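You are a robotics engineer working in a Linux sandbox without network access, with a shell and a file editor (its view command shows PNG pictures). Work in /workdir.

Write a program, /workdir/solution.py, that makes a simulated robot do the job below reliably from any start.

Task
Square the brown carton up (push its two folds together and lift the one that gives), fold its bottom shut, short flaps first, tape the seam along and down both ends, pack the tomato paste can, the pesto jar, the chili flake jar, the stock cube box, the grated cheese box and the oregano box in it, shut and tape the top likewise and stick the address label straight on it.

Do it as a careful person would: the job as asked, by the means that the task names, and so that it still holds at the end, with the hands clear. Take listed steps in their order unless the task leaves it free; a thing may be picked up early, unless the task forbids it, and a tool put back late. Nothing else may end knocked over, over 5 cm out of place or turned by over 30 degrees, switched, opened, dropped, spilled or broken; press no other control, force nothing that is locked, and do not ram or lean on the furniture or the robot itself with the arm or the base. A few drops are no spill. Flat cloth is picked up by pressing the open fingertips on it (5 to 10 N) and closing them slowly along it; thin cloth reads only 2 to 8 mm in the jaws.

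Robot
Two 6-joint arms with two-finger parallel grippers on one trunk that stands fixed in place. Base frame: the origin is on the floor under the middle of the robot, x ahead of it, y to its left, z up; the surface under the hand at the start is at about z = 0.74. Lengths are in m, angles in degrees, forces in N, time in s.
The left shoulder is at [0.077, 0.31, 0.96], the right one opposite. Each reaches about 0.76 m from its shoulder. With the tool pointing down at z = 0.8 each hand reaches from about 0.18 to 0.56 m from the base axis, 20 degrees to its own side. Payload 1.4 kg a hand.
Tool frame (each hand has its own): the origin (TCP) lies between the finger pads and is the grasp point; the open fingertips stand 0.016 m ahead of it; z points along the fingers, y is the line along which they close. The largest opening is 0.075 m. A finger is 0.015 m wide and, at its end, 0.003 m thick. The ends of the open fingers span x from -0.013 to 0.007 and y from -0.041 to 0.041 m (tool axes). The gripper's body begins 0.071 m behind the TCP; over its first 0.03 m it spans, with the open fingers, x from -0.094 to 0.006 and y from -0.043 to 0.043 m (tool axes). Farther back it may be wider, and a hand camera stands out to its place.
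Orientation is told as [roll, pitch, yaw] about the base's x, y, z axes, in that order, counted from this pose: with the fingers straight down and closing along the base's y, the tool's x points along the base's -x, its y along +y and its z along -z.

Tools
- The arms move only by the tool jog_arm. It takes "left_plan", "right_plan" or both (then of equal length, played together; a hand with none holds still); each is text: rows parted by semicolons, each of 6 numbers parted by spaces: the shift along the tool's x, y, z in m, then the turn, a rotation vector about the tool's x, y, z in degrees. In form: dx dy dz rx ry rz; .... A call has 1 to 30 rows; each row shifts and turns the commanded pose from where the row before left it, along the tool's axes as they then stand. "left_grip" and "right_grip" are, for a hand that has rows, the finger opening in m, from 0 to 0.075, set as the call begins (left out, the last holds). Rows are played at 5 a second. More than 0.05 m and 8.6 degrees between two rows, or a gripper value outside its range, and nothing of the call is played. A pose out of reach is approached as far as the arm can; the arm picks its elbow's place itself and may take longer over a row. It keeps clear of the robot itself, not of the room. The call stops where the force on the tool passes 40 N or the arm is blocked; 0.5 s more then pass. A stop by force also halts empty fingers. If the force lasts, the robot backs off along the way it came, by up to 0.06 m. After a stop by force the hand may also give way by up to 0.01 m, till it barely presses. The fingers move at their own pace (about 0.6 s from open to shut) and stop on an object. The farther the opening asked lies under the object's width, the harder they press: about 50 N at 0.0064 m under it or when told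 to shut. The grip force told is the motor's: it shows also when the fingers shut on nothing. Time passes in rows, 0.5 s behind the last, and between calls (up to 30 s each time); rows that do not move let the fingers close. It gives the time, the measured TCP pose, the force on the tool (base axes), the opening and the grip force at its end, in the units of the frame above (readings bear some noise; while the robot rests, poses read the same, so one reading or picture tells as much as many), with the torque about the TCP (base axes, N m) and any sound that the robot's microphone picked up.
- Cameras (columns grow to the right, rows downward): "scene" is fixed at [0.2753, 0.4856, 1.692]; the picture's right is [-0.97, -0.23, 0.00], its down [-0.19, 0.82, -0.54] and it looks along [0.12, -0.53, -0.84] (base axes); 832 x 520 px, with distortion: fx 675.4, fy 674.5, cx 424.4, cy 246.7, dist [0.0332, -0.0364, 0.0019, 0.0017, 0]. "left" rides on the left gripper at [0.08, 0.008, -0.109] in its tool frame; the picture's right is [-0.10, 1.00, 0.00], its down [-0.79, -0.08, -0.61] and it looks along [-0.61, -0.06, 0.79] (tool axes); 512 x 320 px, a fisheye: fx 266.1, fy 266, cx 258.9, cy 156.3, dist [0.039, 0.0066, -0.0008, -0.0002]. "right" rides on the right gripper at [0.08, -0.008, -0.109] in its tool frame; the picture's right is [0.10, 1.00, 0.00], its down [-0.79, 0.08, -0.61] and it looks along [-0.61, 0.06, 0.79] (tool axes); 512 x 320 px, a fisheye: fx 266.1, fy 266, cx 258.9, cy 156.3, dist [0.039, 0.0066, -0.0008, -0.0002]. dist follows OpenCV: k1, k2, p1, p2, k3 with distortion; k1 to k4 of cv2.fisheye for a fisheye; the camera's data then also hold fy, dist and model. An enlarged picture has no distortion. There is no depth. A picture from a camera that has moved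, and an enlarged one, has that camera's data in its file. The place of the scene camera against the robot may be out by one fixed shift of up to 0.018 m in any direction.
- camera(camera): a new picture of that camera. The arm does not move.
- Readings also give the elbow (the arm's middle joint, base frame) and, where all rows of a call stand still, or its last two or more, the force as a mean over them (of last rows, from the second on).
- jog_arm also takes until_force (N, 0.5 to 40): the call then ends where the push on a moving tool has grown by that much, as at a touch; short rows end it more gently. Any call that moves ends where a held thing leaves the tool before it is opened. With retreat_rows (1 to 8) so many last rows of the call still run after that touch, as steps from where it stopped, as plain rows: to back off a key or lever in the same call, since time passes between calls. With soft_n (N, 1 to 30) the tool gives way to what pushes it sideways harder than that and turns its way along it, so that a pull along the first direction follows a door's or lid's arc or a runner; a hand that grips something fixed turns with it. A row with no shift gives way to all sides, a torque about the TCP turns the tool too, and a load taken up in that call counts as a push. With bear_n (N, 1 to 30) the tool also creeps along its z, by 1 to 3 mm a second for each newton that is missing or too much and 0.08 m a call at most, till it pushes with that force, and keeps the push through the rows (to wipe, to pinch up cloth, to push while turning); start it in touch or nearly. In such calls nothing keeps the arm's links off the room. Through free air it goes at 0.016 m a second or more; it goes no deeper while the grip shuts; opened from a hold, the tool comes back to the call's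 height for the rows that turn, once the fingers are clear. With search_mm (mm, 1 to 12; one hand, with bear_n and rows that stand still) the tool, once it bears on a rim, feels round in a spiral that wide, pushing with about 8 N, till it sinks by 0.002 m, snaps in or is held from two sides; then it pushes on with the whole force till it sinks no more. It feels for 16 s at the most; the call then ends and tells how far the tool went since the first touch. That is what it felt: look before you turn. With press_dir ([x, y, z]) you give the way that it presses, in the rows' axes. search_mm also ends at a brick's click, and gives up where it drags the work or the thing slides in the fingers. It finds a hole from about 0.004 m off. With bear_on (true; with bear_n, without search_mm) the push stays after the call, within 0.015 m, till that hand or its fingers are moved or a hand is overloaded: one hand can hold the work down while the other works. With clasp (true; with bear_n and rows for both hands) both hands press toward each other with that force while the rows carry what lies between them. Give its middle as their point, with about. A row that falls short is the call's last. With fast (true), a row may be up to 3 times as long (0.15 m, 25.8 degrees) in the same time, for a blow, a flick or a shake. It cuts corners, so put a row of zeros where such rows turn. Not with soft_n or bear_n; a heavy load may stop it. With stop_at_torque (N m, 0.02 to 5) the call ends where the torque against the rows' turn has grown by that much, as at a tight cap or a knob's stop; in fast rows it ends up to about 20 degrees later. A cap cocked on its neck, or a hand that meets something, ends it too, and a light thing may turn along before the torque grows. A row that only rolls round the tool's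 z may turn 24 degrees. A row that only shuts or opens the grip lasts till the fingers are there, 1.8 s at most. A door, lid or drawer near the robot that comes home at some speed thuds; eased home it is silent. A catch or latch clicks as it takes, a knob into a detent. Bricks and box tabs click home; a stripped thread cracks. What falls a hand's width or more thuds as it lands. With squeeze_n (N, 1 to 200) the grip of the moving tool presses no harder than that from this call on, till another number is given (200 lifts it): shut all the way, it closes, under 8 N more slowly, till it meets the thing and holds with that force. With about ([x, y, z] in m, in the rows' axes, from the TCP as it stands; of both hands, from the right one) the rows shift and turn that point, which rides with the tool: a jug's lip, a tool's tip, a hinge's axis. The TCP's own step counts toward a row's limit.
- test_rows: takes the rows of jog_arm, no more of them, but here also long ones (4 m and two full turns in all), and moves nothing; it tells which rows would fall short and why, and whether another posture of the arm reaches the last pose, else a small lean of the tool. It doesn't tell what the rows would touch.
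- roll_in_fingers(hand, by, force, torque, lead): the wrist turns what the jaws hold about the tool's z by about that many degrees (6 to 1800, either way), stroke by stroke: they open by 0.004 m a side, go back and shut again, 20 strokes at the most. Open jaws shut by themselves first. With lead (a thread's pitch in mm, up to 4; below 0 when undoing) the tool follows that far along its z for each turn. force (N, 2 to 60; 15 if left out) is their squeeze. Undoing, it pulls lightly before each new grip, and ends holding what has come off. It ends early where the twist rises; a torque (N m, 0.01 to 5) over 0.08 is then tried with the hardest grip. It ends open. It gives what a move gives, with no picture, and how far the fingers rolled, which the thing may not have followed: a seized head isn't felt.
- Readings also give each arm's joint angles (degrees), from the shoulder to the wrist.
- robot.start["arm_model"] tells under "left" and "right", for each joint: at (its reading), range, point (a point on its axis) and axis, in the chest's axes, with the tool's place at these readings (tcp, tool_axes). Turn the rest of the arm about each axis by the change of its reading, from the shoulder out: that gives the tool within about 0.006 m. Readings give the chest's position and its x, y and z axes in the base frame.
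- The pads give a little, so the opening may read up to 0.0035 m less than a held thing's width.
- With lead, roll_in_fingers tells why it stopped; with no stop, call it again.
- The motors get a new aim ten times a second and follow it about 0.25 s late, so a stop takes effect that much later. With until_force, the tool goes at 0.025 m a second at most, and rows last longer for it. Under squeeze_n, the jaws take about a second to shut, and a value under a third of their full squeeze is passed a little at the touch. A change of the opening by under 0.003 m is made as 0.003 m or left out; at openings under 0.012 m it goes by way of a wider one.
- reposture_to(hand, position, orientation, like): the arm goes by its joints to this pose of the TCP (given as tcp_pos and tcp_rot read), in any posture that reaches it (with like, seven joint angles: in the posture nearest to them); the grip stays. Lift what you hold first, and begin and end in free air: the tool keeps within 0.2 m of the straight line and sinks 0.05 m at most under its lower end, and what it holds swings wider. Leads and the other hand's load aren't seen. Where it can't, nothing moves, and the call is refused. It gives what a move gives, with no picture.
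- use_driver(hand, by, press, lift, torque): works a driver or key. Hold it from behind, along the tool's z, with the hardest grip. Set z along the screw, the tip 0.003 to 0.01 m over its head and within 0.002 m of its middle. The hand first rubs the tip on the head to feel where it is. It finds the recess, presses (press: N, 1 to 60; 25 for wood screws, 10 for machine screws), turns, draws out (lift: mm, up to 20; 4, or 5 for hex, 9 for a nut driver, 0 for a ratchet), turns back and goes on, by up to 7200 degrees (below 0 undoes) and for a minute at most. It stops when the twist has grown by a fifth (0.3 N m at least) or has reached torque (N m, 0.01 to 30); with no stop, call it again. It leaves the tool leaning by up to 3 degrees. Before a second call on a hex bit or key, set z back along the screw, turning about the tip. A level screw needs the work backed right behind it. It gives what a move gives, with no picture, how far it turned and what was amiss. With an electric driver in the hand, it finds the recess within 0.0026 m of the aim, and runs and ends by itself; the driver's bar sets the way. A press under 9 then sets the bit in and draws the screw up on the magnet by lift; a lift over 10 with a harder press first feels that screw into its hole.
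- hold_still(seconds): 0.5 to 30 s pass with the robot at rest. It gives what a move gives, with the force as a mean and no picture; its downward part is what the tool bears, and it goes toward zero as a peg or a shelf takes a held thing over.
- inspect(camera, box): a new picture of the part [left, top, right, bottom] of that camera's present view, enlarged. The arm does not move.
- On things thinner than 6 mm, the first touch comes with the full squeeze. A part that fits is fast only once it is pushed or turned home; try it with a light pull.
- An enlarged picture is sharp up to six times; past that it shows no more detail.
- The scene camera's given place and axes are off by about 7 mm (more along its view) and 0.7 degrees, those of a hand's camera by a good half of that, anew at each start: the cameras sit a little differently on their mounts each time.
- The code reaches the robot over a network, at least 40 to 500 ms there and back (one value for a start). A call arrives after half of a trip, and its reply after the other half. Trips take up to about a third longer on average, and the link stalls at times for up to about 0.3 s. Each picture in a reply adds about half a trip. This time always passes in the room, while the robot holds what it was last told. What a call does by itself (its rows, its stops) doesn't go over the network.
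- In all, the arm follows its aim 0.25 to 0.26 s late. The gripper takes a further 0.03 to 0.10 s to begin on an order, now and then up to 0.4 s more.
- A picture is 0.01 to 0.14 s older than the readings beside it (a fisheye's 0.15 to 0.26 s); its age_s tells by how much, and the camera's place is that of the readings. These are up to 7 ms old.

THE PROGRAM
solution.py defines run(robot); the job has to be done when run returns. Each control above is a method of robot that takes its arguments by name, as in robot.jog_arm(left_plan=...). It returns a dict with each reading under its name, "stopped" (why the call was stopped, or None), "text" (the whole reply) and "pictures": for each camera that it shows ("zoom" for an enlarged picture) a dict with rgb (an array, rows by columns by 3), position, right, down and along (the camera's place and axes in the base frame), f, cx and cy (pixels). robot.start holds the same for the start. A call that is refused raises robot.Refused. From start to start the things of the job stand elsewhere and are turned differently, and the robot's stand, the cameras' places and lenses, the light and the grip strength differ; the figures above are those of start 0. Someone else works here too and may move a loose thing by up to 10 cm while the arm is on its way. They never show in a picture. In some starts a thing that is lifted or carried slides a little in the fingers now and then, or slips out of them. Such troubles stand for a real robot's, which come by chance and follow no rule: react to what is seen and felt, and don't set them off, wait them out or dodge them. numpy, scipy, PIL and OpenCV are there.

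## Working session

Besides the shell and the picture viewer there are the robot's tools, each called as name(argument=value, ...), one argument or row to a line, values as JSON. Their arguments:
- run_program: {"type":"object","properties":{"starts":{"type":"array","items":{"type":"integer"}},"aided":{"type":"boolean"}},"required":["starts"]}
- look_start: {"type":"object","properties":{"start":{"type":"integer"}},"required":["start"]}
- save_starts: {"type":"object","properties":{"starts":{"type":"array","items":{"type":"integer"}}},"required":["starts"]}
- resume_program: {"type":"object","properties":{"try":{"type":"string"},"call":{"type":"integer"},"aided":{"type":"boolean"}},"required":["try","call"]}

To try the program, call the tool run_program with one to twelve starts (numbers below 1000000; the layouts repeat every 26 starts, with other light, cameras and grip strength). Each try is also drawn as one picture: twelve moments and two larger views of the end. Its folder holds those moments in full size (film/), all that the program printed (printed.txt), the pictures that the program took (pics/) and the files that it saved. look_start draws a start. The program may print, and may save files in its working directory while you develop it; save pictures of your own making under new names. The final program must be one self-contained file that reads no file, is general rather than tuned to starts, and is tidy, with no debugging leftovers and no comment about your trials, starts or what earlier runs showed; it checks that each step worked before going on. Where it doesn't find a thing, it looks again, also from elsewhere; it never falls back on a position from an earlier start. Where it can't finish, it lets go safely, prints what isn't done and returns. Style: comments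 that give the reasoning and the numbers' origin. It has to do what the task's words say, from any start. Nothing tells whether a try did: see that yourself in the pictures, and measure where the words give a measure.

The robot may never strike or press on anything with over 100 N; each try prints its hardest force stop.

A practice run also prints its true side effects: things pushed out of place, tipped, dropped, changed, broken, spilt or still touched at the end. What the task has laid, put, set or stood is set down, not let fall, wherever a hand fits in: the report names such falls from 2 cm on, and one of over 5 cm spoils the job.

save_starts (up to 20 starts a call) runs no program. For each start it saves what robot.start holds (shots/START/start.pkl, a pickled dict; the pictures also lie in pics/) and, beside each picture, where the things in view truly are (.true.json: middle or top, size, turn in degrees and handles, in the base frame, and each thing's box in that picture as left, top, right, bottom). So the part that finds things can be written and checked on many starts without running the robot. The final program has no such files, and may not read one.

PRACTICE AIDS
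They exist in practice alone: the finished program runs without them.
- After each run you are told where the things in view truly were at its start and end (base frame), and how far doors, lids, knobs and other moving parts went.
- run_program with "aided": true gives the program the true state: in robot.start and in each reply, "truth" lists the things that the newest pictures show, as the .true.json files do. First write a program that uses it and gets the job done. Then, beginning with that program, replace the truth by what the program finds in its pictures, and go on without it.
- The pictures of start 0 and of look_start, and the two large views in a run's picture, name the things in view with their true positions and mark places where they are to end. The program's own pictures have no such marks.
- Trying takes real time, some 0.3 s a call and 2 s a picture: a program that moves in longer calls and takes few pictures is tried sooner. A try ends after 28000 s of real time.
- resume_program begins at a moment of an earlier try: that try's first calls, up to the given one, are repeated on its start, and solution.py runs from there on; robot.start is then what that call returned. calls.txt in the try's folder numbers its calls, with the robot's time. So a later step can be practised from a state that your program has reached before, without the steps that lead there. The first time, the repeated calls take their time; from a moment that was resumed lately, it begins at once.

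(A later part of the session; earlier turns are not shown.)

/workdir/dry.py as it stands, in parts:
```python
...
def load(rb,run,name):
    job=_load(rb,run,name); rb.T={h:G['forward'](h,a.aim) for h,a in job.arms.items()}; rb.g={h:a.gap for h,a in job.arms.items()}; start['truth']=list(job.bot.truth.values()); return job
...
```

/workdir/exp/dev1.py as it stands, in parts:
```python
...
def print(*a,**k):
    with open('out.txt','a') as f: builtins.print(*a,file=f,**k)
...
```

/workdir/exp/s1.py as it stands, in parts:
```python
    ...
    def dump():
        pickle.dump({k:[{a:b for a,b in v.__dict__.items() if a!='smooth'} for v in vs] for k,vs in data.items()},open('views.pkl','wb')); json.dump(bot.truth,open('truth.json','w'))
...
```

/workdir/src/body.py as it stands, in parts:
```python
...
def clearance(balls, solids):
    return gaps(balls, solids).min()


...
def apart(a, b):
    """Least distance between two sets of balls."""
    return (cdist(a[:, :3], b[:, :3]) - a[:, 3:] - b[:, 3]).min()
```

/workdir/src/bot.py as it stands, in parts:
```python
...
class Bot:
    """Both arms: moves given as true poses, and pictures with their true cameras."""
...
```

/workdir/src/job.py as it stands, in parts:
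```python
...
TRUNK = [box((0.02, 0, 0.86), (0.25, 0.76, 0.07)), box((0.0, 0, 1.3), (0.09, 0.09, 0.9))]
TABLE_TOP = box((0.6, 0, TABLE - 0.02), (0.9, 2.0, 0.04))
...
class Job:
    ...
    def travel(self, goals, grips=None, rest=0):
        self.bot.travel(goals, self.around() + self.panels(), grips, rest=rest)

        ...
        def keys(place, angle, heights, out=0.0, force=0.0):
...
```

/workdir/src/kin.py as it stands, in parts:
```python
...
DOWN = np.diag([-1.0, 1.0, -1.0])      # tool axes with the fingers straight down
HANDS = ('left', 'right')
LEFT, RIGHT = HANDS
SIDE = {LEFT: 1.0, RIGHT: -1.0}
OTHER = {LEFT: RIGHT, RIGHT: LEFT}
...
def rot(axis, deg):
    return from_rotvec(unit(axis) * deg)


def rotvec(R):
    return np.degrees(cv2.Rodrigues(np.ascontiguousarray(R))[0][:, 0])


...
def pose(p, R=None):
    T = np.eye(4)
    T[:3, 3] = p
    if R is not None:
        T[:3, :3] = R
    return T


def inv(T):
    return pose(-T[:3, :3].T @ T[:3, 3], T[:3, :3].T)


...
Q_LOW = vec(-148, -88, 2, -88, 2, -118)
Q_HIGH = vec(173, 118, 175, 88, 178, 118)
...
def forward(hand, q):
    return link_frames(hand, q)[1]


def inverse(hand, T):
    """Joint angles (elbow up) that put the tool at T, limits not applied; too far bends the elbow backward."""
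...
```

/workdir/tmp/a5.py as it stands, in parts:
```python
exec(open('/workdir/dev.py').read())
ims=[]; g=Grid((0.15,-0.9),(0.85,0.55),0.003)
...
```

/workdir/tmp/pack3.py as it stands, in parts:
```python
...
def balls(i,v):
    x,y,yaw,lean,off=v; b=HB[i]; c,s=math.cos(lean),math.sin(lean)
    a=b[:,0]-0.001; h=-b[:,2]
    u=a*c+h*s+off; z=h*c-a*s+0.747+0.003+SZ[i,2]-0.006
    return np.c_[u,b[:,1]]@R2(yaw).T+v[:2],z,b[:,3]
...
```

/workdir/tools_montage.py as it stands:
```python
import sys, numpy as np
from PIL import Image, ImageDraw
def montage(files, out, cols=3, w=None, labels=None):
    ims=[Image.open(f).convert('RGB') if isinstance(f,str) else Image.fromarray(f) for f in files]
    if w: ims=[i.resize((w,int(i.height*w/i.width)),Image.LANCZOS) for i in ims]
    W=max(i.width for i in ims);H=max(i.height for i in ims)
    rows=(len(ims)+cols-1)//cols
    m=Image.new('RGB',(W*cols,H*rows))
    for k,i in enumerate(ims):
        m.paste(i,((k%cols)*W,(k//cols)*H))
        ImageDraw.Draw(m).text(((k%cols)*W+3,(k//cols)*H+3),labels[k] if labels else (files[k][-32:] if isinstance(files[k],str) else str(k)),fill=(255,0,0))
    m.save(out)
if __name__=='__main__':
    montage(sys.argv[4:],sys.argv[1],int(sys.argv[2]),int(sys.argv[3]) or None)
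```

View /workdir/start0/pics/000_scene.png

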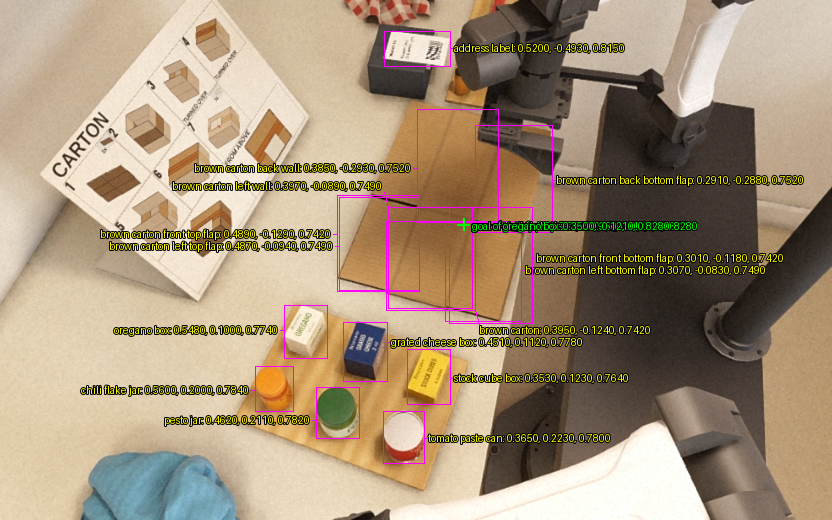

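```bash
cd /workdir && ls runs/076_start7 runs/076_start7/film | head -50; python3 - <<'E'
import json,glob
rows=[]
for d in sorted(glob.glob('runs/07[89]_start*'),key=lambda s:int(s.split('start')[1])):
    try: T=json.load(open(d+'/truth.json'))
    except Exception as e: print(d,'none'); continue
    if isinstance(T,list): T={t['name']:t for t in T}
    def g(n):
        t=T.get(n)
        if not t: return '-'*18
        return '(%3d,%4d,%4d)'%(t['centre'][0]*1000,t['centre'][1]*1000,t.get('yaw',0))
    if d.endswith('start0'): print([ (n,T[n].get('size')) for n in T if 'carton ' not in n or 'leaf' in n])
    print(d.split('_')[1].ljust(8),'gun',g('red tape gun'),'pb',g('packing board'),'gb',g('goods board'),'fd',g('label feeder'),'lab',g('address label'),'card',g('carton leaflet'),'ct',g('brown carton'))
E
```

```text
runs/076_start7:
calls.txt
ck_long.pkl
film
film.png
out.txt
pics
printed.txt
solution.py

runs/076_start7/film:
00_798s.png
01_798s.png
02_798s.png
03_812s.png
04_818s.png
05_821s.png
06_821s.png
07_830s.png
08_839s.png
09_854s.png
10_854s.png
11_854s.png
[('brown carton', [0.24, 0.101, 0.004]), ('tomato paste can', [0.053, 0.053, 0.062]), ('pesto jar', [0.054, 0.054, 0.066]), ('chili flake jar', [0.042, 0.042, 0.07]), ('stock cube box', [0.066, 0.042, 0.03]), ('grated cheese box', [0.06, 0.045, 0.058]), ('oregano box', [0.056, 0.036, 0.05]), ('address label', [0.076, 0.114, 0.0]), ('red tape gun', [0.307, 0.125, 0.058]), ('packing board', [0.33, 0.15, 0.009]), ('label feeder', [0.12, 0.118, 0.075]), ('goods board', [0.2, 0.29, 0.009]), ('red napkin', None), ('carton leaflet', [0.42, 0.193, 0.265]), ('blue t-shirt', None)]
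start0   gun (377,-605,  90) pb (378,-604, -90) gb (456, 162, -97) fd (546,-491, -86) lab (520,-493, -86) card (812,-141, -96) ct (395,-124, -94)
start1   gun (434,-587, 102) pb (435,-587, -78) gb (507, 215, -85) fd (644,-417, -55) lab (623,-432, -55) card ------------------ ct (462, -70, -83)
start2   gun (443,-627,  96) pb (444,-626, -84) gb (588, 175,  84) fd (640,-490, -85) lab (614,-492, -85) card ------------------ ct (483,-138,-103)
start3   gun (451,-384,  80) pb (452,-383,-100) gb (544, 384, -89) fd (645,-279, -73) lab (620,-287, -73) card ------------------ ct (511,  81, -99)
start4   gun (420,-435,  90) pb (420,-435, -90) gb (486, 304,  95) fd (630,-345, -90) lab (604,-345, -90) card ------------------ ct (490,  60, -90)
start5   gun (354,-629,  88) pb (354,-628, -92) gb (464, 182, -78) fd (537,-509, -97) lab (511,-506, -97) card (833,-136, -79) ct (400, -92, -62)
start6   gun (390,-485,  76) pb (390,-485,-104) gb (410, 332,  85) fd (590,-340, -95) lab (564,-337, -95) card ------------------ ct (431,  81, -86)
start8   gun (416,-614,  90) pb (417,-613, -90) gb (522, 183,  91) fd (594,-469, -89) lab (568,-470, -89) card ------------------ ct (490,-107, -98)
start9   gun (389,-480,  75) pb (389,-479,-105) gb (459, 267, -94) fd (598,-370, -72) lab (573,-378, -72) card (811,  40, -78) ct (481,  -6, -71)
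start10  gun (383,-443,  87) pb (383,-442, -93) gb (440, 337,  92) fd (565,-339, -60) lab (543,-352, -60) card ------------------ ct (419,  63, -65)
start11  gun (420,-568,  85) pb (420,-568, -95) gb (518, 215, -85) fd (650,-451, -74) lab (625,-458, -74) card ------------------ ct (457, -85, -96)
start12  gun (398,-466,  86) pb (399,-466, -94) gb (461, 323, -89) fd (580,-365, -80) lab (554,-370, -80) card ------------------ ct (463,  30, -65)
start13  gun (363,-581,  87) pb (364,-581, -93) gb (451, 172,  89) fd (548,-487,-115) lab (524,-476,-115) card ------------------ ct (420,-121, -55)
start14  gun (327,-554,  79) pb (327,-553,-101) gb (469, 220,  83) fd (553,-465, -64) lab (529,-476, -64) card (787, -34, -86) ct (362, -38, -88)
start15  gun (441,-458, 104) pb (441,-458, -76) gb (490, 309, -87) fd (643,-350, -86) lab (617,-352, -86) card ------------------ ct (496,  46, -81)
start16  gun (451,-523, 103) pb (451,-522, -77) gb (480, 249, -87) fd (660,-383,-104) lab (635,-377,-104) card ------------------ ct (509, -37,-101)
start17  gun (453,-488,  90) pb (454,-487, -90) gb (553, 261, -94) fd (655,-377, -81) lab (630,-381, -81) card ------------------ ct (493,   9, -82)
start18  gun (383,-467,  91) pb (383,-467, -89) gb (465, 310, -90) fd (619,-332, -62) lab (596,-344, -62) card ------------------ ct (463,  39, -79)
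start19  gun (463,-430,  93) pb (463,-429, -87) gb (556, 313, -91) fd (659,-320, -74) lab (634,-327, -74) card ------------------ ct (496,  62, -89)
start20  gun (351,-629,  93) pb (351,-629, -87) gb (461, 171, -88) fd (628,-504,-112) lab (604,-494,-112) card (835,-141, -77) ct (438, -92, -64)
start21  gun (378,-502,  92) pb (378,-502, -88) gb (445, 270, -89) fd (568,-371, -93) lab (542,-370, -93) card ------------------ ct (427,  19, -86)
start22  gun (467,-465,  86) pb (468,-464, -94) gb (548, 319, -90) fd (649,-351, -74) lab (624,-358, -74) card ------------------ ct (527,  22,-102)
runs/079_start23 none
start24  gun (320,-485,  90) pb (320,-485, -90) gb (415, 260, -90) fd (530,-395, -90) lab (504,-395, -90) card (760, -75, -90) ct (390,  10, -90)
```

```bash
cd /workdir && cat mk.sh dry.py dev.py | head -120; cat src/see.py src/fit.py src/cam.py
```

```text
#!/bin/bash
cd /workdir; cat src/{kin,cam,shape,fit,body,bot,see,plan,job}.py "$@" > solution.py
# dry run: ideal robot, no physics, pictures = start pictures; vision stubbed
import os,sys,pickle,builtins,json,time,numpy as np
os.makedirs('/workdir/tmp/dry',exist_ok=True); os.chdir('/workdir/tmp/dry')
if os.path.exists('out.txt'): os.remove('out.txt')
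G={}; exec(compile(open('/workdir/solution.py').read(),'/workdir/solution.py','exec'),G)
s=int(sys.argv[1])%26
start=pickle.load(open(f'/workdir/shots/{s}/start.pkl','rb'))
T={}
for c in ('scene','left','right'):
    for t in json.load(open(f'/workdir/shots/{s}/pics/000_{c}.true.json'))['things']: T[t['name']]=t
T.setdefault('red tape gun',dict(name='red tape gun',centre=[T['address label']['centre'][0]-0.2,T['address label']['centre'][1]-0.14,0.778],size=[0.307,0.125,0.058],yaw=90))
if 'goods board' not in T:
    p=np.mean([T[n]['centre'] for n in T if n.endswith(('can','jar','box'))],0); T['goods board']=dict(name='goods board',centre=[p[0],p[1],0.744],size=[0.2,0.29,0.009],yaw=90)
start['truth']=list(T.values())
class R:
    def __getattr__(self,name):
        def f(**k):
            r={'stopped':None,'truth':start['truth'],'pictures':{**start['pictures'],'zoom':start['pictures']['left']}}
            if name=='jog_arm':
                for h in ('left','right'):
                    for row in k.get(h+'_plan','').split(';'):
                        if row:
                            v=np.array(row.split(),float); assert np.linalg.norm(v[:3])<0.05 and np.linalg.norm(v[3:])<8.6
                            self.T[h]=self.T[h]@G['small_pose'](v)
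                    if h+'_grip' in k: self.g[h]=k[h+'_grip']
                self.t+=0.5+0.2*max(k.get(h+'_plan','').count(';')+1 for h in self.T)
            if name in('jog_arm','hold_still'):
                r['t']=self.t
                for h in self.T: r.update({h+'_tcp_pos':self.T[h][:3,3],h+'_tcp_rot':G['axes_to_rpy'](self.T[h][:3,:3]),h+'_finger_gap':self.g[h],h+'_wrist_force':[0,0,0],h+'_finger_force':0})
            return r
        return f
robot=R(); robot.start=start; robot.T={h:G['read_pose'](start,h) for h in ('left','right')}; robot.g={h:0.075 for h in robot.T}; robot.t=0
_load=G['load']
def load(rb,run,name):
    job=_load(rb,run,name); rb.T={h:G['forward'](h,a.aim) for h,a in job.arms.items()}; rb.g={h:a.gap for h,a in job.arms.items()}; start['truth']=list(job.bot.truth.values()); return job
G['load']=load
c=T.get('brown carton')
if c:
    G['calibrate']=lambda b,v,p:np.array([*c['centre'][:2],c['yaw']+90]); G['find_flat_carton']=lambda v:G['calibrate'](0,0,0)
G['spy']=lambda *a:None; G['true_carton']=lambda job,picture=True:None; G['Job'].wall_now=lambda s:90; G['Job'].told=lambda s:'t%.0f'%robot.t
_tool=G['Arm'].tool
G['Arm'].tool=lambda a,q=None,error=None: a.goal.T if q is None and hasattr(a,'goal') else _tool(a,q,error)
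G['Arm'].miss=lambda a,key=None: np.zeros(3)
t=time.time(); G['run'](robot); builtins.print('dry ok, robot time %.0f, cpu %.0f'%(robot.t,time.time()-t))
import sys, os, json, pickle, glob
sys.path.insert(0,'/workdir')
exec(open('/workdir/src/kin.py').read()); exec(open('/workdir/src/cam.py').read())
for _f in ('shape','fit','body','bot','see'): exec(open(f'/workdir/src/{_f}.py').read())
from PIL import Image, ImageDraw
from tools_montage import montage
np.set_printoptions(precision=4,suppress=True,linewidth=170)
def loadview(f):
    d=json.load(open(f[:-4]+'.json')); d['rgb']=np.array(Image.open(f).convert('RGB')); return View(d)
def q6(r,h):
    q=r[h+'_joint angles']; return np.array(q[:2]+q[3:])
def truth0(s):
    T={}
    for c in ('scene','left','right'):
        for t in json.load(open(f'/workdir/shots/{s%26}/pics/000_{c}.true.json'))['things']: T[t['name']]=t
    return T
def last(n=1):
    return sorted(glob.glob('/workdir/runs/*'),key=lambda f:int(os.path.basename(f).split('_')[0]))[-n]

def overlay(V,cam,boxes,scale=1):
    im=cv2.resize(V.rgb,None,fx=scale,fy=scale,interpolation=cv2.INTER_CUBIC).copy()
    o,l,px,n=outline(V,cam,boxes,0.005)
    for p in px: cv2.circle(im,tuple(np.rint((p+0.5)*scale-0.5).astype(int)),1,(0,255,0),-1)
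    return im
def sheet(ims,cols,out='/workdir/tmp/m.png'):
    h=max(i.shape[0] for i in ims); w=max(i.shape[1] for i in ims); rows=-(-len(ims)//cols)
    S=np.zeros((rows*h,cols*w,3),np.uint8)
    for k,i in enumerate(ims): S[k//cols*h:k//cols*h+i.shape[0],k%cols*w:k%cols*w+i.shape[1]]=i
    Image.fromarray(S).save(out)


FLAT = 2.3                          # degrees the flat carton's walls stand open by themselves
APEXES = vec([0.007, -0.039, 0.016], [0.007, 0.039, 0.016])     # the open fingers' corners nearest the camera


def looking(arm, target, direction, distance, roll, above=14.0):
    """Tool pose whose camera sees the target `above` degrees over its axis, clear of the fingers.

    roll turns the picture; at 0 its lower edge is the one away from the robot.
    """
    d = unit(direction)
    down = rot(d, roll) @ unit(X + Z - d * np.dot(X + Z, d))
    R = np.column_stack([np.cross(down, d), down, d]) @ rot(X, -above)
    return pose(np.asarray(target) - distance * d, R) @ inv(arm.mount)


def looks_at(arm, target, obstacles, distances, tilt=40, rolls=150, count=500):
    """Reachable, free poses that see the target from up to `tilt` degrees off the vertical."""
    rng, poses = np.random.default_rng(1), []
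    for _ in range(count):
        direction = rot(Z, rng.uniform(0, 360)) @ rot(Y, tilt * math.sqrt(rng.uniform())) @ -Z
        T = looking(arm, target, direction, rng.uniform(*distances), rng.uniform(-rolls, rolls))
        if arm.margin(T) > 5 and clearance(arm.balls(T), obstacles) > 0.035:
            poses.append(T)
    return poses


def best_look(arm, target, direction, distance, obstacles, avoid):
    """The reachable, free pose that sees the target most nearly along that direction and from that far."""
    rng, best = np.random.default_rng(1), (-np.inf, None)
    for i in range(1200):
        d = unit(unit(direction) + rng.normal(size=3) * (0.1 + i / 2500))
        far, roll = distance * rng.uniform(0.8, 1.2), rng.uniform(-160, 160)
        merit = d @ unit(direction) - 0.4 * abs(far / distance - 1) - abs(roll) / 4000
        if merit > best[0]:
            T = looking(arm, target, d, far, roll)
            if arm.margin(T) > 5 and clearance(arm.balls(T), obstacles) > 0.03 and apart(arm.balls(T), avoid) > 0.05:
                best = (merit, T)
    return best[1]


def spread_out(hand, poses, count):
    """Those of the poses that differ most in their joint angles, in an order that makes a short way."""
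    q = np.array([inverse(hand, T) for T in poses]) * vec(2, 2, 1.5, 1, 1, 0.6)
    chosen = [int(np.argmin(np.linalg.norm(q - np.median(q, 0), axis=1)))]
    while len(chosen) < min(count, len(poses)):
        chosen.append(int(np.argmax(cdist(q, q[chosen]).min(1))))
    order = min(itertools.permutations(chosen), key=lambda o: np.abs(np.diff(q[list(o)], axis=0)).max(1).sum())
    return [poses[i] for i in order]


class Grid:
    """A level raster over the table, on which pictures are laid as if seen from straight above."""

    def __init__(self, low, high, cell):
        self.low, self.cell = np.asarray(low, float), cell
        self.xy = np.stack(np.meshgrid(*(np.arange(a, b, cell) for a, b in zip(low, high)), indexing='ij'), -1)

    def lay(self, view, height):
        """The colours at that height, and where the view shows them."""
        pixels = view.project(np.dstack([self.xy, np.full(self.xy.shape[:2], height)]))
        return view.sample(pixels, view.smooth), view.visible(pixels)

    def match(self, image, template, angles):
        """Best score and x, y, angle of a template(x, y) laid over the image."""
        half = int(0.26 / self.cell)
        xy = np.stack(np.meshgrid(*[np.arange(-half, half + 1) * self.cell] * 2, indexing='ij'), -1)
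        best = (-np.inf, None)
        for angle in angles:
            local = xy @ rot(Z, angle)[:2, :2]
            kernel = template(local[..., 0], local[..., 1]).astype(np.float32)
            score = cv2.filter2D(image.astype(np.float32), -1, kernel / np.abs(kernel).sum(), borderType=cv2.BORDER_CONSTANT)
            i = np.unravel_index(np.argmax(score), score.shape)
            if score[i] > best[0]:
                best = (score[i], vec(*self.xy[i], angle))
        return best


def warmth(colour):
    return np.log((colour[..., 0] + 8) / (colour[..., 2] + 8))


def rectangle(x, y, length, width):
    return (np.abs(x) < length / 2) & (np.abs(y) < width / 2)


def find_flat_carton(views):
    """Rough x, y, angle of the flat carton's front wall: the one big brown rectangle on the table."""
    grid = Grid((0.15, -0.6), (0.8, 0.45), 0.005)
    votes, seen = 0.0, 0.0
    for view in views:
        colour, visible = grid.lay(view, TABLE + 0.008)
        votes, seen = votes + visible * np.where(warmth(colour) > 0.6, 1.0, -1.0), seen + visible
    size = HEIGHT + 2 * FLAP, LENGTH + WIDTH
    score, (x, y, angle) = grid.match(votes / np.maximum(seen, 1), lambda a, b: 2.0 * rectangle(a, b, *size)
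                                      - rectangle(a, b, size[0] + 0.06, size[1] + 0.06), range(-48, 49, 3))
    if score < 0.5:
        raise Trouble('no flat carton in view')
    return vec(*(vec(x, y) + WIDTH / 2 * rot(Z, angle)[:2, 1]), angle)


def fingertips(views, guesses):
    """Pixels of the two open fingertips; they stay dark in all views while the background changes."""
    pale = np.max([v.smooth.max(2) for v in views], 0)
    tips = []
    for u, v in np.rint(guesses).astype(int):
        window = cv2.resize(pale[v - 30:v + 40, u - 34:u + 34], None, fx=4, fy=4)
        level = (np.percentile(window[-60:], 10) + np.median(window[:40])) / 2
        _, parts = cv2.connectedComponents((window < level).astype(np.uint8))
        rows, columns = np.nonzero(parts == np.bincount(parts[-1][parts[-1] > 0]).argmax())
        tips.append((u - 34.4 + columns[rows < rows.min() + 20].mean() / 4, v - 30.5 + rows.min() / 4))
    return np.array(tips)


def calibrate(bot, views, place):
    """Fit both arms' errors and the flat carton's place to the hand cameras' views of its outline.

    The fingertips, seen in the same views, tie each camera to its fingers.
    """
    own = {h: [v for v in views if v.hand == h] for h in HANDS}
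    tips = {h: fingertips(own[h], own[h][0].project(APEXES, bot.arms[h].mount)) for h in HANDS}

    def errors(x):
        return {LEFT: x[3:21], RIGHT: x[21:]}

    def model(x):
        return carton_panels(lying(*x[:3]), FLAT), [bot.arms[v.hand].camera(v.q, errors(x)[v.hand]) for v in views]

    def tip_misfit(x):
        return np.concatenate([(own[h][0].project(APEXES, bot.arms[h].mount @ small_pose(e[12:])) - tips[h]).ravel()
                               for h, e in errors(x).items()]) / 0.7

    # Each view is first placed by itself, for the readings may be six degrees out.
    panels, alone = carton_panels(lying(*place), FLAT), []
    for view in views:
        x, _, share = fit_outline([view], lambda x: (panels, [view.T @ small_pose(x)]), np.zeros(6),
                                  [0.012] * 3 + [3.0] * 3, (45, 20, 10, 5, 3))
        if share[0] > 0.5:
            points = placed(panels, *outline(view, view.T @ small_pose(x), panels, 0.03)[:2])
            alone.append((view, points, view.project(points, view.T @ small_pose(x))))
    x0, sigma = np.r_[place, ERROR_MEAN, ERROR_MEAN], np.r_[0.03, 0.03, 5.0, ERROR_SPREAD, ERROR_SPREAD]

    def rough_misfit(u):
        x = x0 + sigma * u
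        moved = lying(*x[:3]) @ inv(lying(*place))
        return np.concatenate([u, tip_misfit(x)] + [
            (v.project(apply(moved, points), bot.arms[v.hand].camera(v.q, errors(x)[v.hand])) - pixels).ravel() / 5
            for v, points, pixels in alone])

    x = x0 + sigma * least_squares(rough_misfit, np.zeros(len(x0)), loss='soft_l1', max_nfev=12).x
    x, _, shares = fit_outline(views, model, x0, sigma, (8, 4, 3), extra=tip_misfit, start=x)
    if min(np.median([s for s, v in zip(shares, views) if v.hand == h]) for h in HANDS) < 0.5:
        raise Trouble('the views of the flat carton do not fit together')
    for hand, error in errors(x).items():
        arm = bot.arms[hand]
        arm.error = error
        arm.goal = Key(arm.tool())
    for view in views:
        view.T = bot.arms[view.hand].camera(view.q)
    return x[:3]


def card_edge(view, pixels, normals, reach):
    """How much each place along the normals looks like brown card ending in front of something pale."""
    s = np.arange(-reach - 6, reach + 6.01, 0.5)
    places = pixels[:, None] + s[None, :, None] * normals[:, None]
    colour = np.log(view.sample(places, view.smooth) + 8)
    warm = colour[..., 0] - colour[..., 2]          # card reads 0.8 to 1.0, the table 0.2 to 0.35
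    blue = np.exp(colour[..., 2])
    rise = (blue[:, 14:-10] - blue[:, 10:-14]) / blue[:, 16:-8]
    score = np.clip(rise, 0, 1) * (warm[:, :-24] > 0.58) * (warm[:, 18:-6] < 0.55)
    return score * view.visible(places[:, 12:-12])


def fit_outline(views, model, x0, sigma, reaches=(40, 12, 5, 3), edge=card_edge, extra=None, start=None):
    """Fit parameters x so that a model's outline lies on the edges seen.

    model(x) gives the boxes and a camera pose for each view; sigma is how far x may lie from x0;
    extra(x) gives further misfits, in units of their errors.
    Returns x, its covariance and, per view, the share of outline points that found an edge.
    """
    x0, sigma = np.asarray(x0, float), np.asarray(sigma, float)
    x, rng = x0 if start is None else start, np.random.default_rng(0)
    for reach in reaches:
        boxes, cameras = model(x)
        seen = [outline(v, c, boxes) for v, c in zip(views, cameras)]
        if sum(len(s[0]) for s in seen) < 12:
            return x, np.diag(sigma ** 2), [0.0] * len(views)
        columns = []
        for step in np.diag(sigma * 0.01):
            moved, cameras = model(x + step)
            columns.append(np.concatenate([((v.project(placed(moved, o, p), c) - px) * n).sum(1)
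                                           for v, c, (o, p, px, n) in zip(views, cameras, seen)]) * 100)
        J = np.column_stack(columns)
        score = np.vstack([edge(v, s[2], s[3], reach) for v, s in zip(views, seen) if len(s[0])])
        here = (x - x0) / sigma
        if reach > 15:
            x = x + sigma * vote(J, score, here, rng)
            continue
        offset, strength = peaks(score)
        found = strength > 0.12
        move, prior, pull = np.zeros(len(x)), np.eye(len(x)), -here
        if extra:
            misfit = extra(x)
            K = np.column_stack([(extra(x + step) - misfit) * 100 for step in np.diag(sigma * 0.01)])
            prior, pull = prior + K.T @ K, pull - K.T @ misfit
        for scale in (reach / 2, reach / 4, max(reach / 8, 0.5)):
            weight = found / (1 + ((offset - J @ move) / scale) ** 2) ** 2
            # Neighbouring points share their errors, so each counts as if it were good to 2 pixels only.
            H = J.T @ (J * weight[:, None]) / 4 + prior
            move = np.linalg.solve(H, J.T @ (weight * offset) / 4 + pull)
        x = x + sigma * move
    good = found & (np.abs(offset - J @ move) < 1.5)
    parts = np.split(good, np.cumsum([len(s[0]) for s in seen])[:-1])
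    return x, np.linalg.inv(H) * np.outer(sigma, sigma), [p.sum() / max(len(p), 1) for p in parts]


def peaks(score):
    """Place (pixels from the middle) and height of each row's best edge, nearer ones preferred."""
    middle = (score.shape[1] - 1) / 2
    i = np.argmax(score * (1 - 0.4 * np.abs(np.arange(score.shape[1]) - middle) / middle), 1)
    window = np.clip(i[:, None] + np.arange(-3, 4), 0, score.shape[1] - 1)
    near = np.take_along_axis(score, window, 1)
    top = near.max(1)
    weight = np.maximum(near - 0.5 * top[:, None], 0) + 1e-9
    return ((window * weight).sum(1) / weight.sum(1) - middle) / 2, top


def vote(J, score, here, rng):
    """Coarse search: the step (in sigmas) that lays most outline points near an edge."""
    rows = np.arange(len(score))[::max(1, len(score) // 250)]
    middle = (score.shape[1] - 1) // 2
    hit = (score[rows] > 0.12).astype(np.float32)
    tries = rng.normal(size=(3000, J.shape[1])) - here
    for width, spread in ((14, 0.35), (8, 0.15), (4, 0.06), (2, 0.0)):
        soft = cv2.blur(cv2.dilate(hit, np.ones((1, 2 * width + 1))), (2 * width + 1, 1))
        soft[:, [0, -1]] = 0
        place = np.clip(np.rint(2 * tries @ J[rows].T).astype(int) + middle, 0, 2 * middle)
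        merit = soft[np.arange(len(rows)), place].mean(1) - 0.003 * ((tries + here) ** 2).sum(1)
        best = tries[np.argsort(-merit)[:20]]
        tries = np.vstack([best, np.repeat(best, 60, 0) + spread * rng.normal(size=(1200, J.shape[1]))])
    return best[0]


class View:
    """One picture with its camera model; T is the camera's pose (right, down, along) in the base frame."""

    def __init__(self, pic):
        self.rgb = np.ascontiguousarray(pic['rgb'])
        self.smooth = cv2.GaussianBlur(self.rgb.astype(np.float32), (0, 0), 0.7)
        self.h, self.w = self.rgb.shape[:2]
        U, _, Vt = np.linalg.svd(np.column_stack([pic['right'], pic['down'], pic['along']]))
        self.T = pose(pic['position'], U @ Vt)
        self.f = vec(pic['f'], pic.get('fy', pic['f']))
        self.c = vec(pic['cx'], pic['cy'])
        self.hidden = np.zeros((self.h, self.w), np.uint8)
        self.model = pic.get('model')
        self.dist = np.asarray(pic.get('dist', np.zeros(5)), float)

    def _distort(self, xy):
        if self.model != 'radial':
            return xy
        k1, k2, p1, p2, k3 = self.dist
        x, y = xy[..., 0], xy[..., 1]
        r2 = np.minimum(x * x + y * y, 1.2)
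        k = 1 + r2 * (k1 + r2 * (k2 + r2 * k3))
        return np.stack([x * k + 2 * p1 * x * y + p2 * (r2 + 2 * x * x),
                         y * k + p1 * (r2 + 2 * y * y) + 2 * p2 * x * y], -1)

    def _bend(self, angle):
        a2 = angle * angle
        k = self.dist
        return 1 + a2 * (k[0] + a2 * (k[1] + a2 * (k[2] + a2 * k[3])))

    def project(self, points, T=None):
        p = apply(inv(self.T if T is None else T), points)
        if self.model == 'fisheye':
            r = np.maximum(np.hypot(p[..., 0], p[..., 1]), 1e-9)
            angle = np.minimum(np.arctan2(r, p[..., 2]), 1.8)
            xy = p[..., :2] * (angle * self._bend(angle) / r)[..., None]
        else:
            xy = self._distort(p[..., :2] / np.maximum(p[..., 2:], 1e-3))
        return xy * self.f + self.c

    def rays(self, pixels, T=None):
        seen = (np.asarray(pixels, float) - self.c) / self.f
        if self.model == 'fisheye':
            r = np.maximum(np.linalg.norm(seen, axis=-1), 1e-9)
            angle = r
            for _ in range(8):
                angle = r / self._bend(angle)
            d = np.concatenate([seen * (np.sin(angle) / r)[..., None], np.cos(angle)[..., None]], -1)
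        else:
            xy = seen
            for _ in range(8):
                xy = xy + seen - self._distort(xy)
            d = unit(np.concatenate([xy, np.ones_like(xy[..., :1])], -1))
        return d @ (self.T if T is None else T)[:3, :3].T

    def on_plane(self, pixels, height):
        d = self.rays(pixels)
        return self.T[:3, 3] + d * ((height - self.T[2, 3]) / d[..., 2])[..., None]

    def inside(self, pixels, border=0):
        u, v = pixels[..., 0], pixels[..., 1]
        return (u >= border) & (v >= border) & (u <= self.w - 1 - border) & (v <= self.h - 1 - border)

    def sample(self, pixels, image=None):
        m = np.asarray(pixels, np.float32)
        return cv2.remap(self.rgb if image is None else image, m[..., 0], m[..., 1], cv2.INTER_LINEAR)

    def hide(self, balls):
        """Mark the pixels that these balls (the robot) may cover."""
        local = apply(inv(self.T), balls[:, :3])
        distance = np.linalg.norm(local, axis=1)
        seen = (local[:, 2] > 0.3 * distance) & (distance > balls[:, 3] + 0.06)
        for p, r, d in zip(self.project(balls[seen, :3]), balls[seen, 3], distance[seen]):
            cv2.circle(self.hidden, (int(p[0]), int(p[1])), int(self.f[0] * (r + 0.007) / d), 1, -1)

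    def visible(self, pixels):
        u = np.clip(pixels[..., 0], 0, self.w - 1).astype(int)
        v = np.clip(pixels[..., 1], 0, self.h - 1).astype(int)
        return self.inside(pixels, 2) & (self.hidden[v, u] == 0)
```

```bash
cd /workdir && grep -h "!" runs/079_start14/out.txt runs/079_start24/out.txt | cut -c1-400; head -c 1500 runs/079_start14/calls.txt | cut -c1-200; cat exp/s1.py; python3 - <<'E'
import pickle
s=pickle.load(open('/workdir/shots/0/start.pkl','rb')); print(s.keys()); print(s['text'][:1500])
E
```

```text
   ! 23 right hand out of reach, approached as far as the arm can row 12 (row 12: the arm would meet the robot's body; short by 0.002 m and 3.0 degrees)
   ! 28 right hand out of reach, approached as far as the arm can row 12 (row 12: joint 6 at its end (1 is at the shoulder); short by 0.008 m and 6.0 degrees)
   ! 30 right hand out of reach, approached as far as the arm can row 9 (row 9: joint 6 at its end (1 is at the shoulder); short by 0.04 m and 3.0 degrees)
   ! 32 right hand out of reach, approached as far as the arm can row 1 (row 1: joint 6 at its end (1 is at the shoulder); short by 0.008 m and 2.0 degrees)
   ! 34 right hand out of reach, approached as far as the arm can row 7 (row 7: the arm would meet the other arm; short by 0.025 m and 3.0 degrees)
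   ! 36 right hand out of reach, approached as far as the arm can row 2 (row 2: the arm would meet the robot's body; short by 0.009 m and 2.0 degrees)
   ! 40 right hand out of reach, approached as far as the arm can row 1 (row 1: the arm would meet the robot's body; short by 0.034 m and 6.0 degrees)
   ! 44 right hand out of reach, approached as far as the arm can row 1 (row 1: the arm would meet the robot's body; short by 0.019 m and 8.0 degrees)
   ! 49 left hand out of reach, approached as far as the arm can row 27 (row 27: the arm would meet the other arm; short by 0.014 m and 6.0 degrees)
   ! 50 left hand out of reach, approached as far as the arm can row 1 (row 1: the arm would meet the other arm; short by 0.019 m and 7.0 degrees)
   ! 52 left hand out of reach, approached as far as the arm can row 1 (row 1: the arm would meet the other arm; short by 0.046 m and 8.0 degrees)
   ! 53 left hand out of reach, approached as far as the arm can row 5 (row 5: joint 4 at its end (1 is at the shoulder); short by 0.008 m and 8.0 degrees)
   ! 55 left hand out of reach, approached as far as the arm can row 12 (row 12: joint 6 at its end (1 is at the shoulder); short by 0.002 m and 3.0 degrees)
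   ! 57 left hand out of reach, approached as far as the arm can row 2 (row 2: joint 4 at its end (1 is at the shoulder); short by 0.016 m and 2.0 degrees)
   ! 25 right hand out of reach, approached as far as the arm can row 18 (row 18: the arm would meet the robot's body; short by 0.005 m and 8.0 degrees)
   ! 26 right hand out of reach, approached as far as the arm can row 1 (row 1: the arm would meet the robot's body; short by 0.011 m and 8.0 degrees)
   ! 29 right hand out of reach, approached as far as the arm can row 10 (row 10: the arm would meet the robot's body; short by 0.004 m and 4.0 degrees)
   ! 31 right hand out of reach, approached as far as the arm can row 2 (row 2: joint 6 at its end (1 is at the shoulder); short by 0.013 m and 2.0 degrees)
   ! 33 right hand out of reach, approached as far as the arm can row 6 (row 6: the arm would meet the robot's body; short by 0.004 m and 1.0 degrees)
   ! 35 right hand out of reach, approached as far as the arm can row 1 (row 1: joint 1 at its end (1 is at the shoulder); short by 0.003 m and 1.0 degrees)
   ! 37 right hand out of reach, approached as far as the arm can row 7 (row 7: joint 5, 6 at its end (1 is at the shoulder); short by 0.012 m and 3.0 degrees)
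   ! 41 right hand out of reach, approached as far as the arm can row 1 (row 1: joint 4, 5 at its end (1 is at the shoulder); short by 0.012 m and 2.0 degrees)
   ! 45 right hand out of reach, approached as far as the arm can row 1 (row 1: joint 4, 5 at its end (1 is at the shoulder); short by 0.022 m and 7.0 degrees)
1 2.4 s jog_arm
2 8.1 s jog_arm
3 8.3 s camera
4 10.6 s jog_arm
5 10.9 s camera
6 14.9 s jog_arm
7 15.2 s camera
8 17.5 s jog_arm
9 17.7 s camera
10 21.0 s jog_arm
11 21.2 s camera
12 23.4 s jog_arm
13 23.6 s camera
14 26.9 s jog_arm
15 31.6 s jog_arm
16 31.8 s camera
17 35.9 s jog_arm
18 36.2 s camera
19 40.9 s jog_arm
20 41.1 s camera
21 43.2 s jog_arm
22 43.4 s camera
23 47.0 s jog_arm
24 47.2 s camera
25 49.9 s jog_arm
26 50.2 s camera
27 54.3 s jog_arm
28 59.9 s jog_arm
29 60.2 s camera
30 62.9 s jog_arm
31 63.2 s camera
32 64.4 s jog_arm
33 64.7 s camera
34 67.3 s jog_arm
35 67.6 s camera
36 68.9 s jog_arm
37 69.2 s camera
38 69.5 s camera
39 69.9 s inspect
40 71.1 s jog_arm
41 71.4 s camera
42 71.7 s camera
43 72.1 s inspect
44 73.2 s jog_arm
45 76.6 s jog_arm
46 76.9 s camera
47 79.8 s jog_arm
48 80.0 s camera
49 86.7 s jog_arm
50 87.6 s jog_arm
51 87.9 s camera
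52 89.0 s jog_arm
53 90.8 s jog_arm
54 91.0 s camera
55 94.4 s jog_arm
56 94.7 s camera
57 96.2 s jog_arm
import json
def run(robot):
    job=Job(robot); bot=job.bot; t0=time.process_time()
    unknown = TRUNK + [box((0.6, 0, 0.79), (0.9, 2.0, 0.1)), box((0.82, 0, 0.95), (0.4, 1.2, 0.4))]
    data={'start':[bot.picture(c,bot.reply) for c in ('scene',LEFT,RIGHT)]}
    def dump():
        pickle.dump({k:[{a:b for a,b in v.__dict__.items() if a!='smooth'} for v in vs] for k,vs in data.items()},open('views.pkl','wb')); json.dump(bot.truth,open('truth.json','w'))
    data['carton']=job.survey(); dump()
    c=bot.truth['brown carton']; print('carton error',mm(job.carton[:2,3]-c['centre'][:2]),'%.1f'%(heading(job.carton)-c['yaw']-90),'cpu %.0f'%(time.process_time()-t0))
    def look(key,hand,target,direction,dist,size=None):
        T=best_look(job.arms[hand],vec(*target),vec(*direction),dist,unknown,job.arms[OTHER[hand]].balls())
        if T is None: print('no look',key,target); return
        bot.travel({hand:T},unknown,rest=2); V=bot.picture(hand); data.setdefault(key,[]).append(V)
        if size:
            r=zoom(job,vec(*target),size,hand); W=View(r['pictures']['zoom']); W.T=V.T@inv(read_pose(bot.reply,hand)@job.arms[hand].mount)@W.T; W.hand=hand; W.q=V.q; data.setdefault(key+'_zoom',[]).append(W)
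    for t in ((0.3,-0.3),(0.42,-0.66),(0.58,-0.42),(0.7,-0.15)): look('over',RIGHT,(*t,TABLE),-Z,0.4)
    look('gun',RIGHT,bot.truth['red tape gun']['centre'],-Z,0.27,0.17); look('label',RIGHT,bot.truth['address label']['centre'],-Z,0.2,0.1)
    bot.travel({RIGHT:pose([0.3,-0.42,1.06],rot(Z,-10)@rot(Y,-30)@DOWN)},unknown)
    for t in ((0.3,0.1),(0.45,0.35),(0.7,0.15)): look('over',LEFT,(*t,TABLE),-Z,0.4)
    g=vec(*bot.truth['goods board']['centre'])+0.04*Z
    look('goods',LEFT,g,-Z,0.28); look('goods',LEFT,g,vec(0.6,-0.3,-1),0.28)
    bot.travel({LEFT:pose([0.3,0.42,1.06],rot(Z,10)@rot(Y,-30)@DOWN)},unknown)
    dump(); true_things(job); save(job,'survey'); print('cpu %.0f'%(time.process_time()-t0))
dict_keys(['stopped', 'text', 't', 'left_tcp_pos', 'left_tcp_rot', 'left_wrist_force', 'left_moment', 'left_finger_gap', 'left_finger_force', 'left_joint angles', 'left_elbow', 'right_tcp_pos', 'right_tcp_rot', 'right_wrist_force', 'right_moment', 'right_finger_gap', 'right_finger_force', 'right_joint angles', 'right_elbow', 'chest position', 'chest axes', 'pictures', 'arm_model'])
t: 0.0
left_tcp_pos: [0.2714, 0.4431, 0.9815]
left_tcp_rot: [0.4, 0.1, 0.1]
left_wrist_force: [-0.6, -0.4, -0.4]
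left_moment: [0.03, 0.02, -0.01]
left_finger_gap: 0.0749
left_finger_force: 0.0
left_joint angles: [-29.1, 4.4, 0.0, 99.7, 75.8, 90.4, -29.0]
left_elbow: [0.095, 0.3191, 1.2231]
right_tcp_pos: [0.2458, -0.1193, 1.0337]
right_tcp_rot: [0.3, -0.1, 0.1]
right_wrist_force: [0.0, 0.7, 0.0]
right_moment: [0.01, 0.02, 0.04]
right_finger_gap: 0.0749
right_finger_force: 0.0
right_joint angles: [38.1, 5.3, 0.0, 86.8, 87.7, 89.8, 38.1]
right_elbow: [0.0949, -0.2729, 1.223]
chest position: [-0.0002, -0.0, 0.96]
chest axes: [[1.0, 0.0, 0.0], [0.0, 1.0, 0.0], [0.0, 0.0, 1.0]]
```

```bash
cd /workdir && cat > exp/h1.py <<'E'
def run(robot):
    bot=Bot(robot); rng=np.random.default_rng(0); data=[]
    rest = {h: pose([0.3, 0.42 * SIDE[h], 1.06], rot(Z, 10 * SIDE[h]) @ rot(Y, -30) @ DOWN) for h in HANDS}
    bot.travel(rest,TRUNK+[TABLE_TOP],{h:0.03 for h in HANDS})
    for i in range(700):
        h=HANDS[i%2] if i%4==0 else RIGHT; arm=bot.arms[h]
        while True:
            q=rng.uniform(Q_LOW+3,Q_HIGH-3); q[0]=rng.uniform(-40,110)*(1 if h==RIGHT else -1)*(1 if True else 1)
            q[0]=abs(q[0])*np.sign(q[0])
            T=forward(h,q)
            if T[2,3]<0.76 or T[2,3]>1.3 or T[0,3]<0.05 or np.abs(inverse(h,T)-q).max()>0.1: continue
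            b=arm.balls(T)
            if min(clearance(b,TRUNK),apart(b,bot.arms[OTHER[h]].balls()))<0.0 or i%5==1 and q[2]>140: break
        qs=np.linspace(arm.aim,q,31); P=[forward(h,a) for a in qs]
        plan=';'.join('%.5f %.5f %.5f %.3f %.3f %.3f'%(*D[:3,3],*rotvec(D[:3,:3])) for D in [inv(a)@b for a,b in zip(P,P[1:])])
        r=robot.test_rows(**{h+'_plan':plan})
        data.append((h,qs,bot.arms[OTHER[h]].aim,r['text']))
        if i<3: print(r)
    pickle.dump(data,open('probe.pkl','wb'))
E
./mk.sh exp/dev1.py exp/h1.py && echo ok
```

```text
ok
```

run_program(
  starts=[0],
)

```text
start 0: the program ran to its end; ended at 174 s after 701 calls; force stops 0; side effects: none; picture: runs/080_start0/film.png
truly, at the start (base frame, m): brown carton middle [0.395, -0.124, 0.742], turned -94.0 degrees; tomato paste can middle [0.365, 0.223, 0.78], turned -102.0 degrees; brown carton inside top [0.35, -0.121, 0.828], turned -94.0 degrees; pesto jar middle [0.462, 0.211, 0.782], turned -97.0 degrees; chili flake jar middle [0.56, 0.2, 0.784], turned -92.0 degrees; stock cube box middle [0.353, 0.123, 0.764], turned -98.0 degrees; grated cheese box middle [0.451, 0.112, 0.778], turned -93.0 degrees; oregano box middle [0.548, 0.1, 0.774], turned -99.0 degrees; address label middle [0.52, -0.493, 0.815], turned -86.0 degrees; brown carton left bottom flap middle [0.307, -0.083, 0.749], turned to 0.0 degrees (shut 90.0, open 0.0); brown carton front bottom flap middle [0.301, -0.118, 0.742], turned to 0.0 degrees (shut 90.0, open 0.0); brown carton left wall middle [0.397, -0.089, 0.749], turned to 2.0 degrees (shut 90.0, open 0.0); brown carton back bottom flap middle [0.291, -0.288, 0.752], turned to 0.0 degrees (shut 90.0, open 0.0); brown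 carton back wall middle [0.385, -0.293, 0.752], turned to 178.0 degrees (shut 90.0, open 0.0); brown carton left top flap middle [0.487, -0.094, 0.749], turned to 0.0 degrees (shut 90.0, open 0.0); brown carton front top flap middle [0.489, -0.129, 0.742], turned to 0.0 degrees (shut 90.0, open 0.0)
truly, at the end (base frame, m): brown carton middle [0.395, -0.124, 0.742], turned -94.0 degrees; tomato paste can middle [0.365, 0.223, 0.78], turned -102.0 degrees; brown carton inside top [0.35, -0.121, 0.828], turned -94.0 degrees; pesto jar middle [0.462, 0.211, 0.782], turned -97.0 degrees; chili flake jar middle [0.56, 0.2, 0.784], turned -92.0 degrees; stock cube box middle [0.353, 0.123, 0.764], turned -98.0 degrees; grated cheese box middle [0.451, 0.112, 0.778], turned -93.0 degrees; oregano box middle [0.548, 0.1, 0.774], turned -99.0 degrees; address label middle [0.52, -0.493, 0.815], turned -86.0 degrees; red tape gun middle [0.377, -0.605, 0.778], turned 90.0 degrees; brown carton back bottom flap middle [0.291, -0.288, 0.752], turned to 0.0 degrees (shut 90.0, open 0.0); brown carton back wall middle [0.385, -0.293, 0.752], turned to 178.0 degrees (shut 90.0, open 0.0); packing board middle [0.378, -0.604, 0.744], turned -90.0 degrees; brown carton back top flap middle [0.478, -0.299, 0.752], turned to 0.0 degrees (shut 90.0, open 0.0); label feeder middle [0.546, -0.491, 0.777], turned -86.0 degrees; goods board middle [0.456, 0.162, 0.744], turned -97.0 degrees
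truly, parts that move: brown carton left bottom flap turns from 90 (shut) to 0 (open) degrees: 0 at the start, 0 to 0 on the way, 0 at the end; brown carton front bottom flap turns from 90 (shut) to 0 (open) degrees: 0 at the start, 0 to 0 on the way, 0 at the end; brown carton left wall turns from 90 (shut) to 0 (open) degrees: 2 at the start, 2 to 2 on the way, 2 at the end; brown carton back bottom flap turns from 90 (shut) to 0 (open) degrees: 0 at the start, 0 to 0 on the way, 0 at the end; brown carton back wall turns from 90 (shut) to 0 (open) degrees: 178 at the start, 178 to 178 on the way, 178 at the end; brown carton left top flap turns from 90 (shut) to 0 (open) degrees: 0 at the start, 0 to 0 on the way, 0 at the end; brown carton front top flap turns from 90 (shut) to 0 (open) degrees: 0 at the start, 0 to 0 on the way, 0 at the end; brown carton back top flap turns from 90 (shut) to 0 (open) degrees: 0 at the start, 0 to 0 on the way, 0 at the end
```

```bash
cd /workdir && cut -c1-700 runs/080_start0/out.txt | head -4; cat > tmp/pr1.py <<'E'
exec(open('/workdir/dev.py').read())
import re,collections
D=pickle.load(open('/workdir/runs/080_start0/probe.pkl','rb'))
c=collections.Counter()
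for h,qs,qo,t in D:
    m=re.search(r'[Rr]ow (\d+)[^;]*',t)
    c[re.sub(r'[0-9.]+','N',m.group(0))[:90] if m else t[:60]]+=1
print(c.most_common(10))
E
python3 tmp/pr1.py
```

```text
{'stopped': None, 'text': "left hand would fall short: row 25, 26, 27, 28, 29, 30 (row 25: the arm would meet the robot's body; short by 0.01 m and 6.0 degrees; no clear posture reaches the last pose from here; it does with the tool turned by [15.0, -11.0, -23.0] degrees about the base axes)", 'left hand would fall short': "row 25, 26, 27, 28, 29, 30 (row 25: the arm would meet the robot's body; short by 0.01 m and 6.0 degrees; no clear posture reaches the last pose from here; it does with the tool turned by [15.0, -11.0, -23.0] degrees about the base axes)", 'pictures': {}}
{'stopped': None, 'text': 'every row is in reach', 'every row is in reach': '', 'pictures': {}}
{'stopped': None, 'text': "right hand would fall short: row 30 (row 30: the arm would meet the robot's body; short by 0.011 m and 4.0 degrees; no clear posture reaches the last pose from here; it does with the tool turned by [-9.0, 1.0, -12.0] degrees about the base axes)", 'right hand would fall short': "row 30 (row 30: the arm would meet the robot's body; short by 0.011 m and 4.0 degrees; no clear posture reaches the last pose from here; it does with the tool turned by [-9.0, 1.0, -12.0] degrees about the base axes)", 'pictures': {}}
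[('every row is in reach', 194), ("row N, N (row N: the arm would meet the robot's body", 44), ("row N, N, N, N (row N: the arm would meet the robot's body", 39), ("row N (row N: the arm would meet the robot's body", 35), ("row N, N, N, N, N, N, N, N, N (row N: the arm would meet the robot's body", 33), ("row N, N, N, N, N, N, N (row N: the arm would meet the robot's body", 30), ("row N, N, N, N, N, N (row N: the arm would meet the robot's body", 29), ("row N, N, N, N, N (row N: the arm would meet the robot's body", 28), ("row N, N, N, N, N, N, N, N (row N: the arm would meet the robot's body", 27), ("row N, N, N, N, N, N, N, N, N, N, N (row N: the arm would meet the robot's body", 26)]
```

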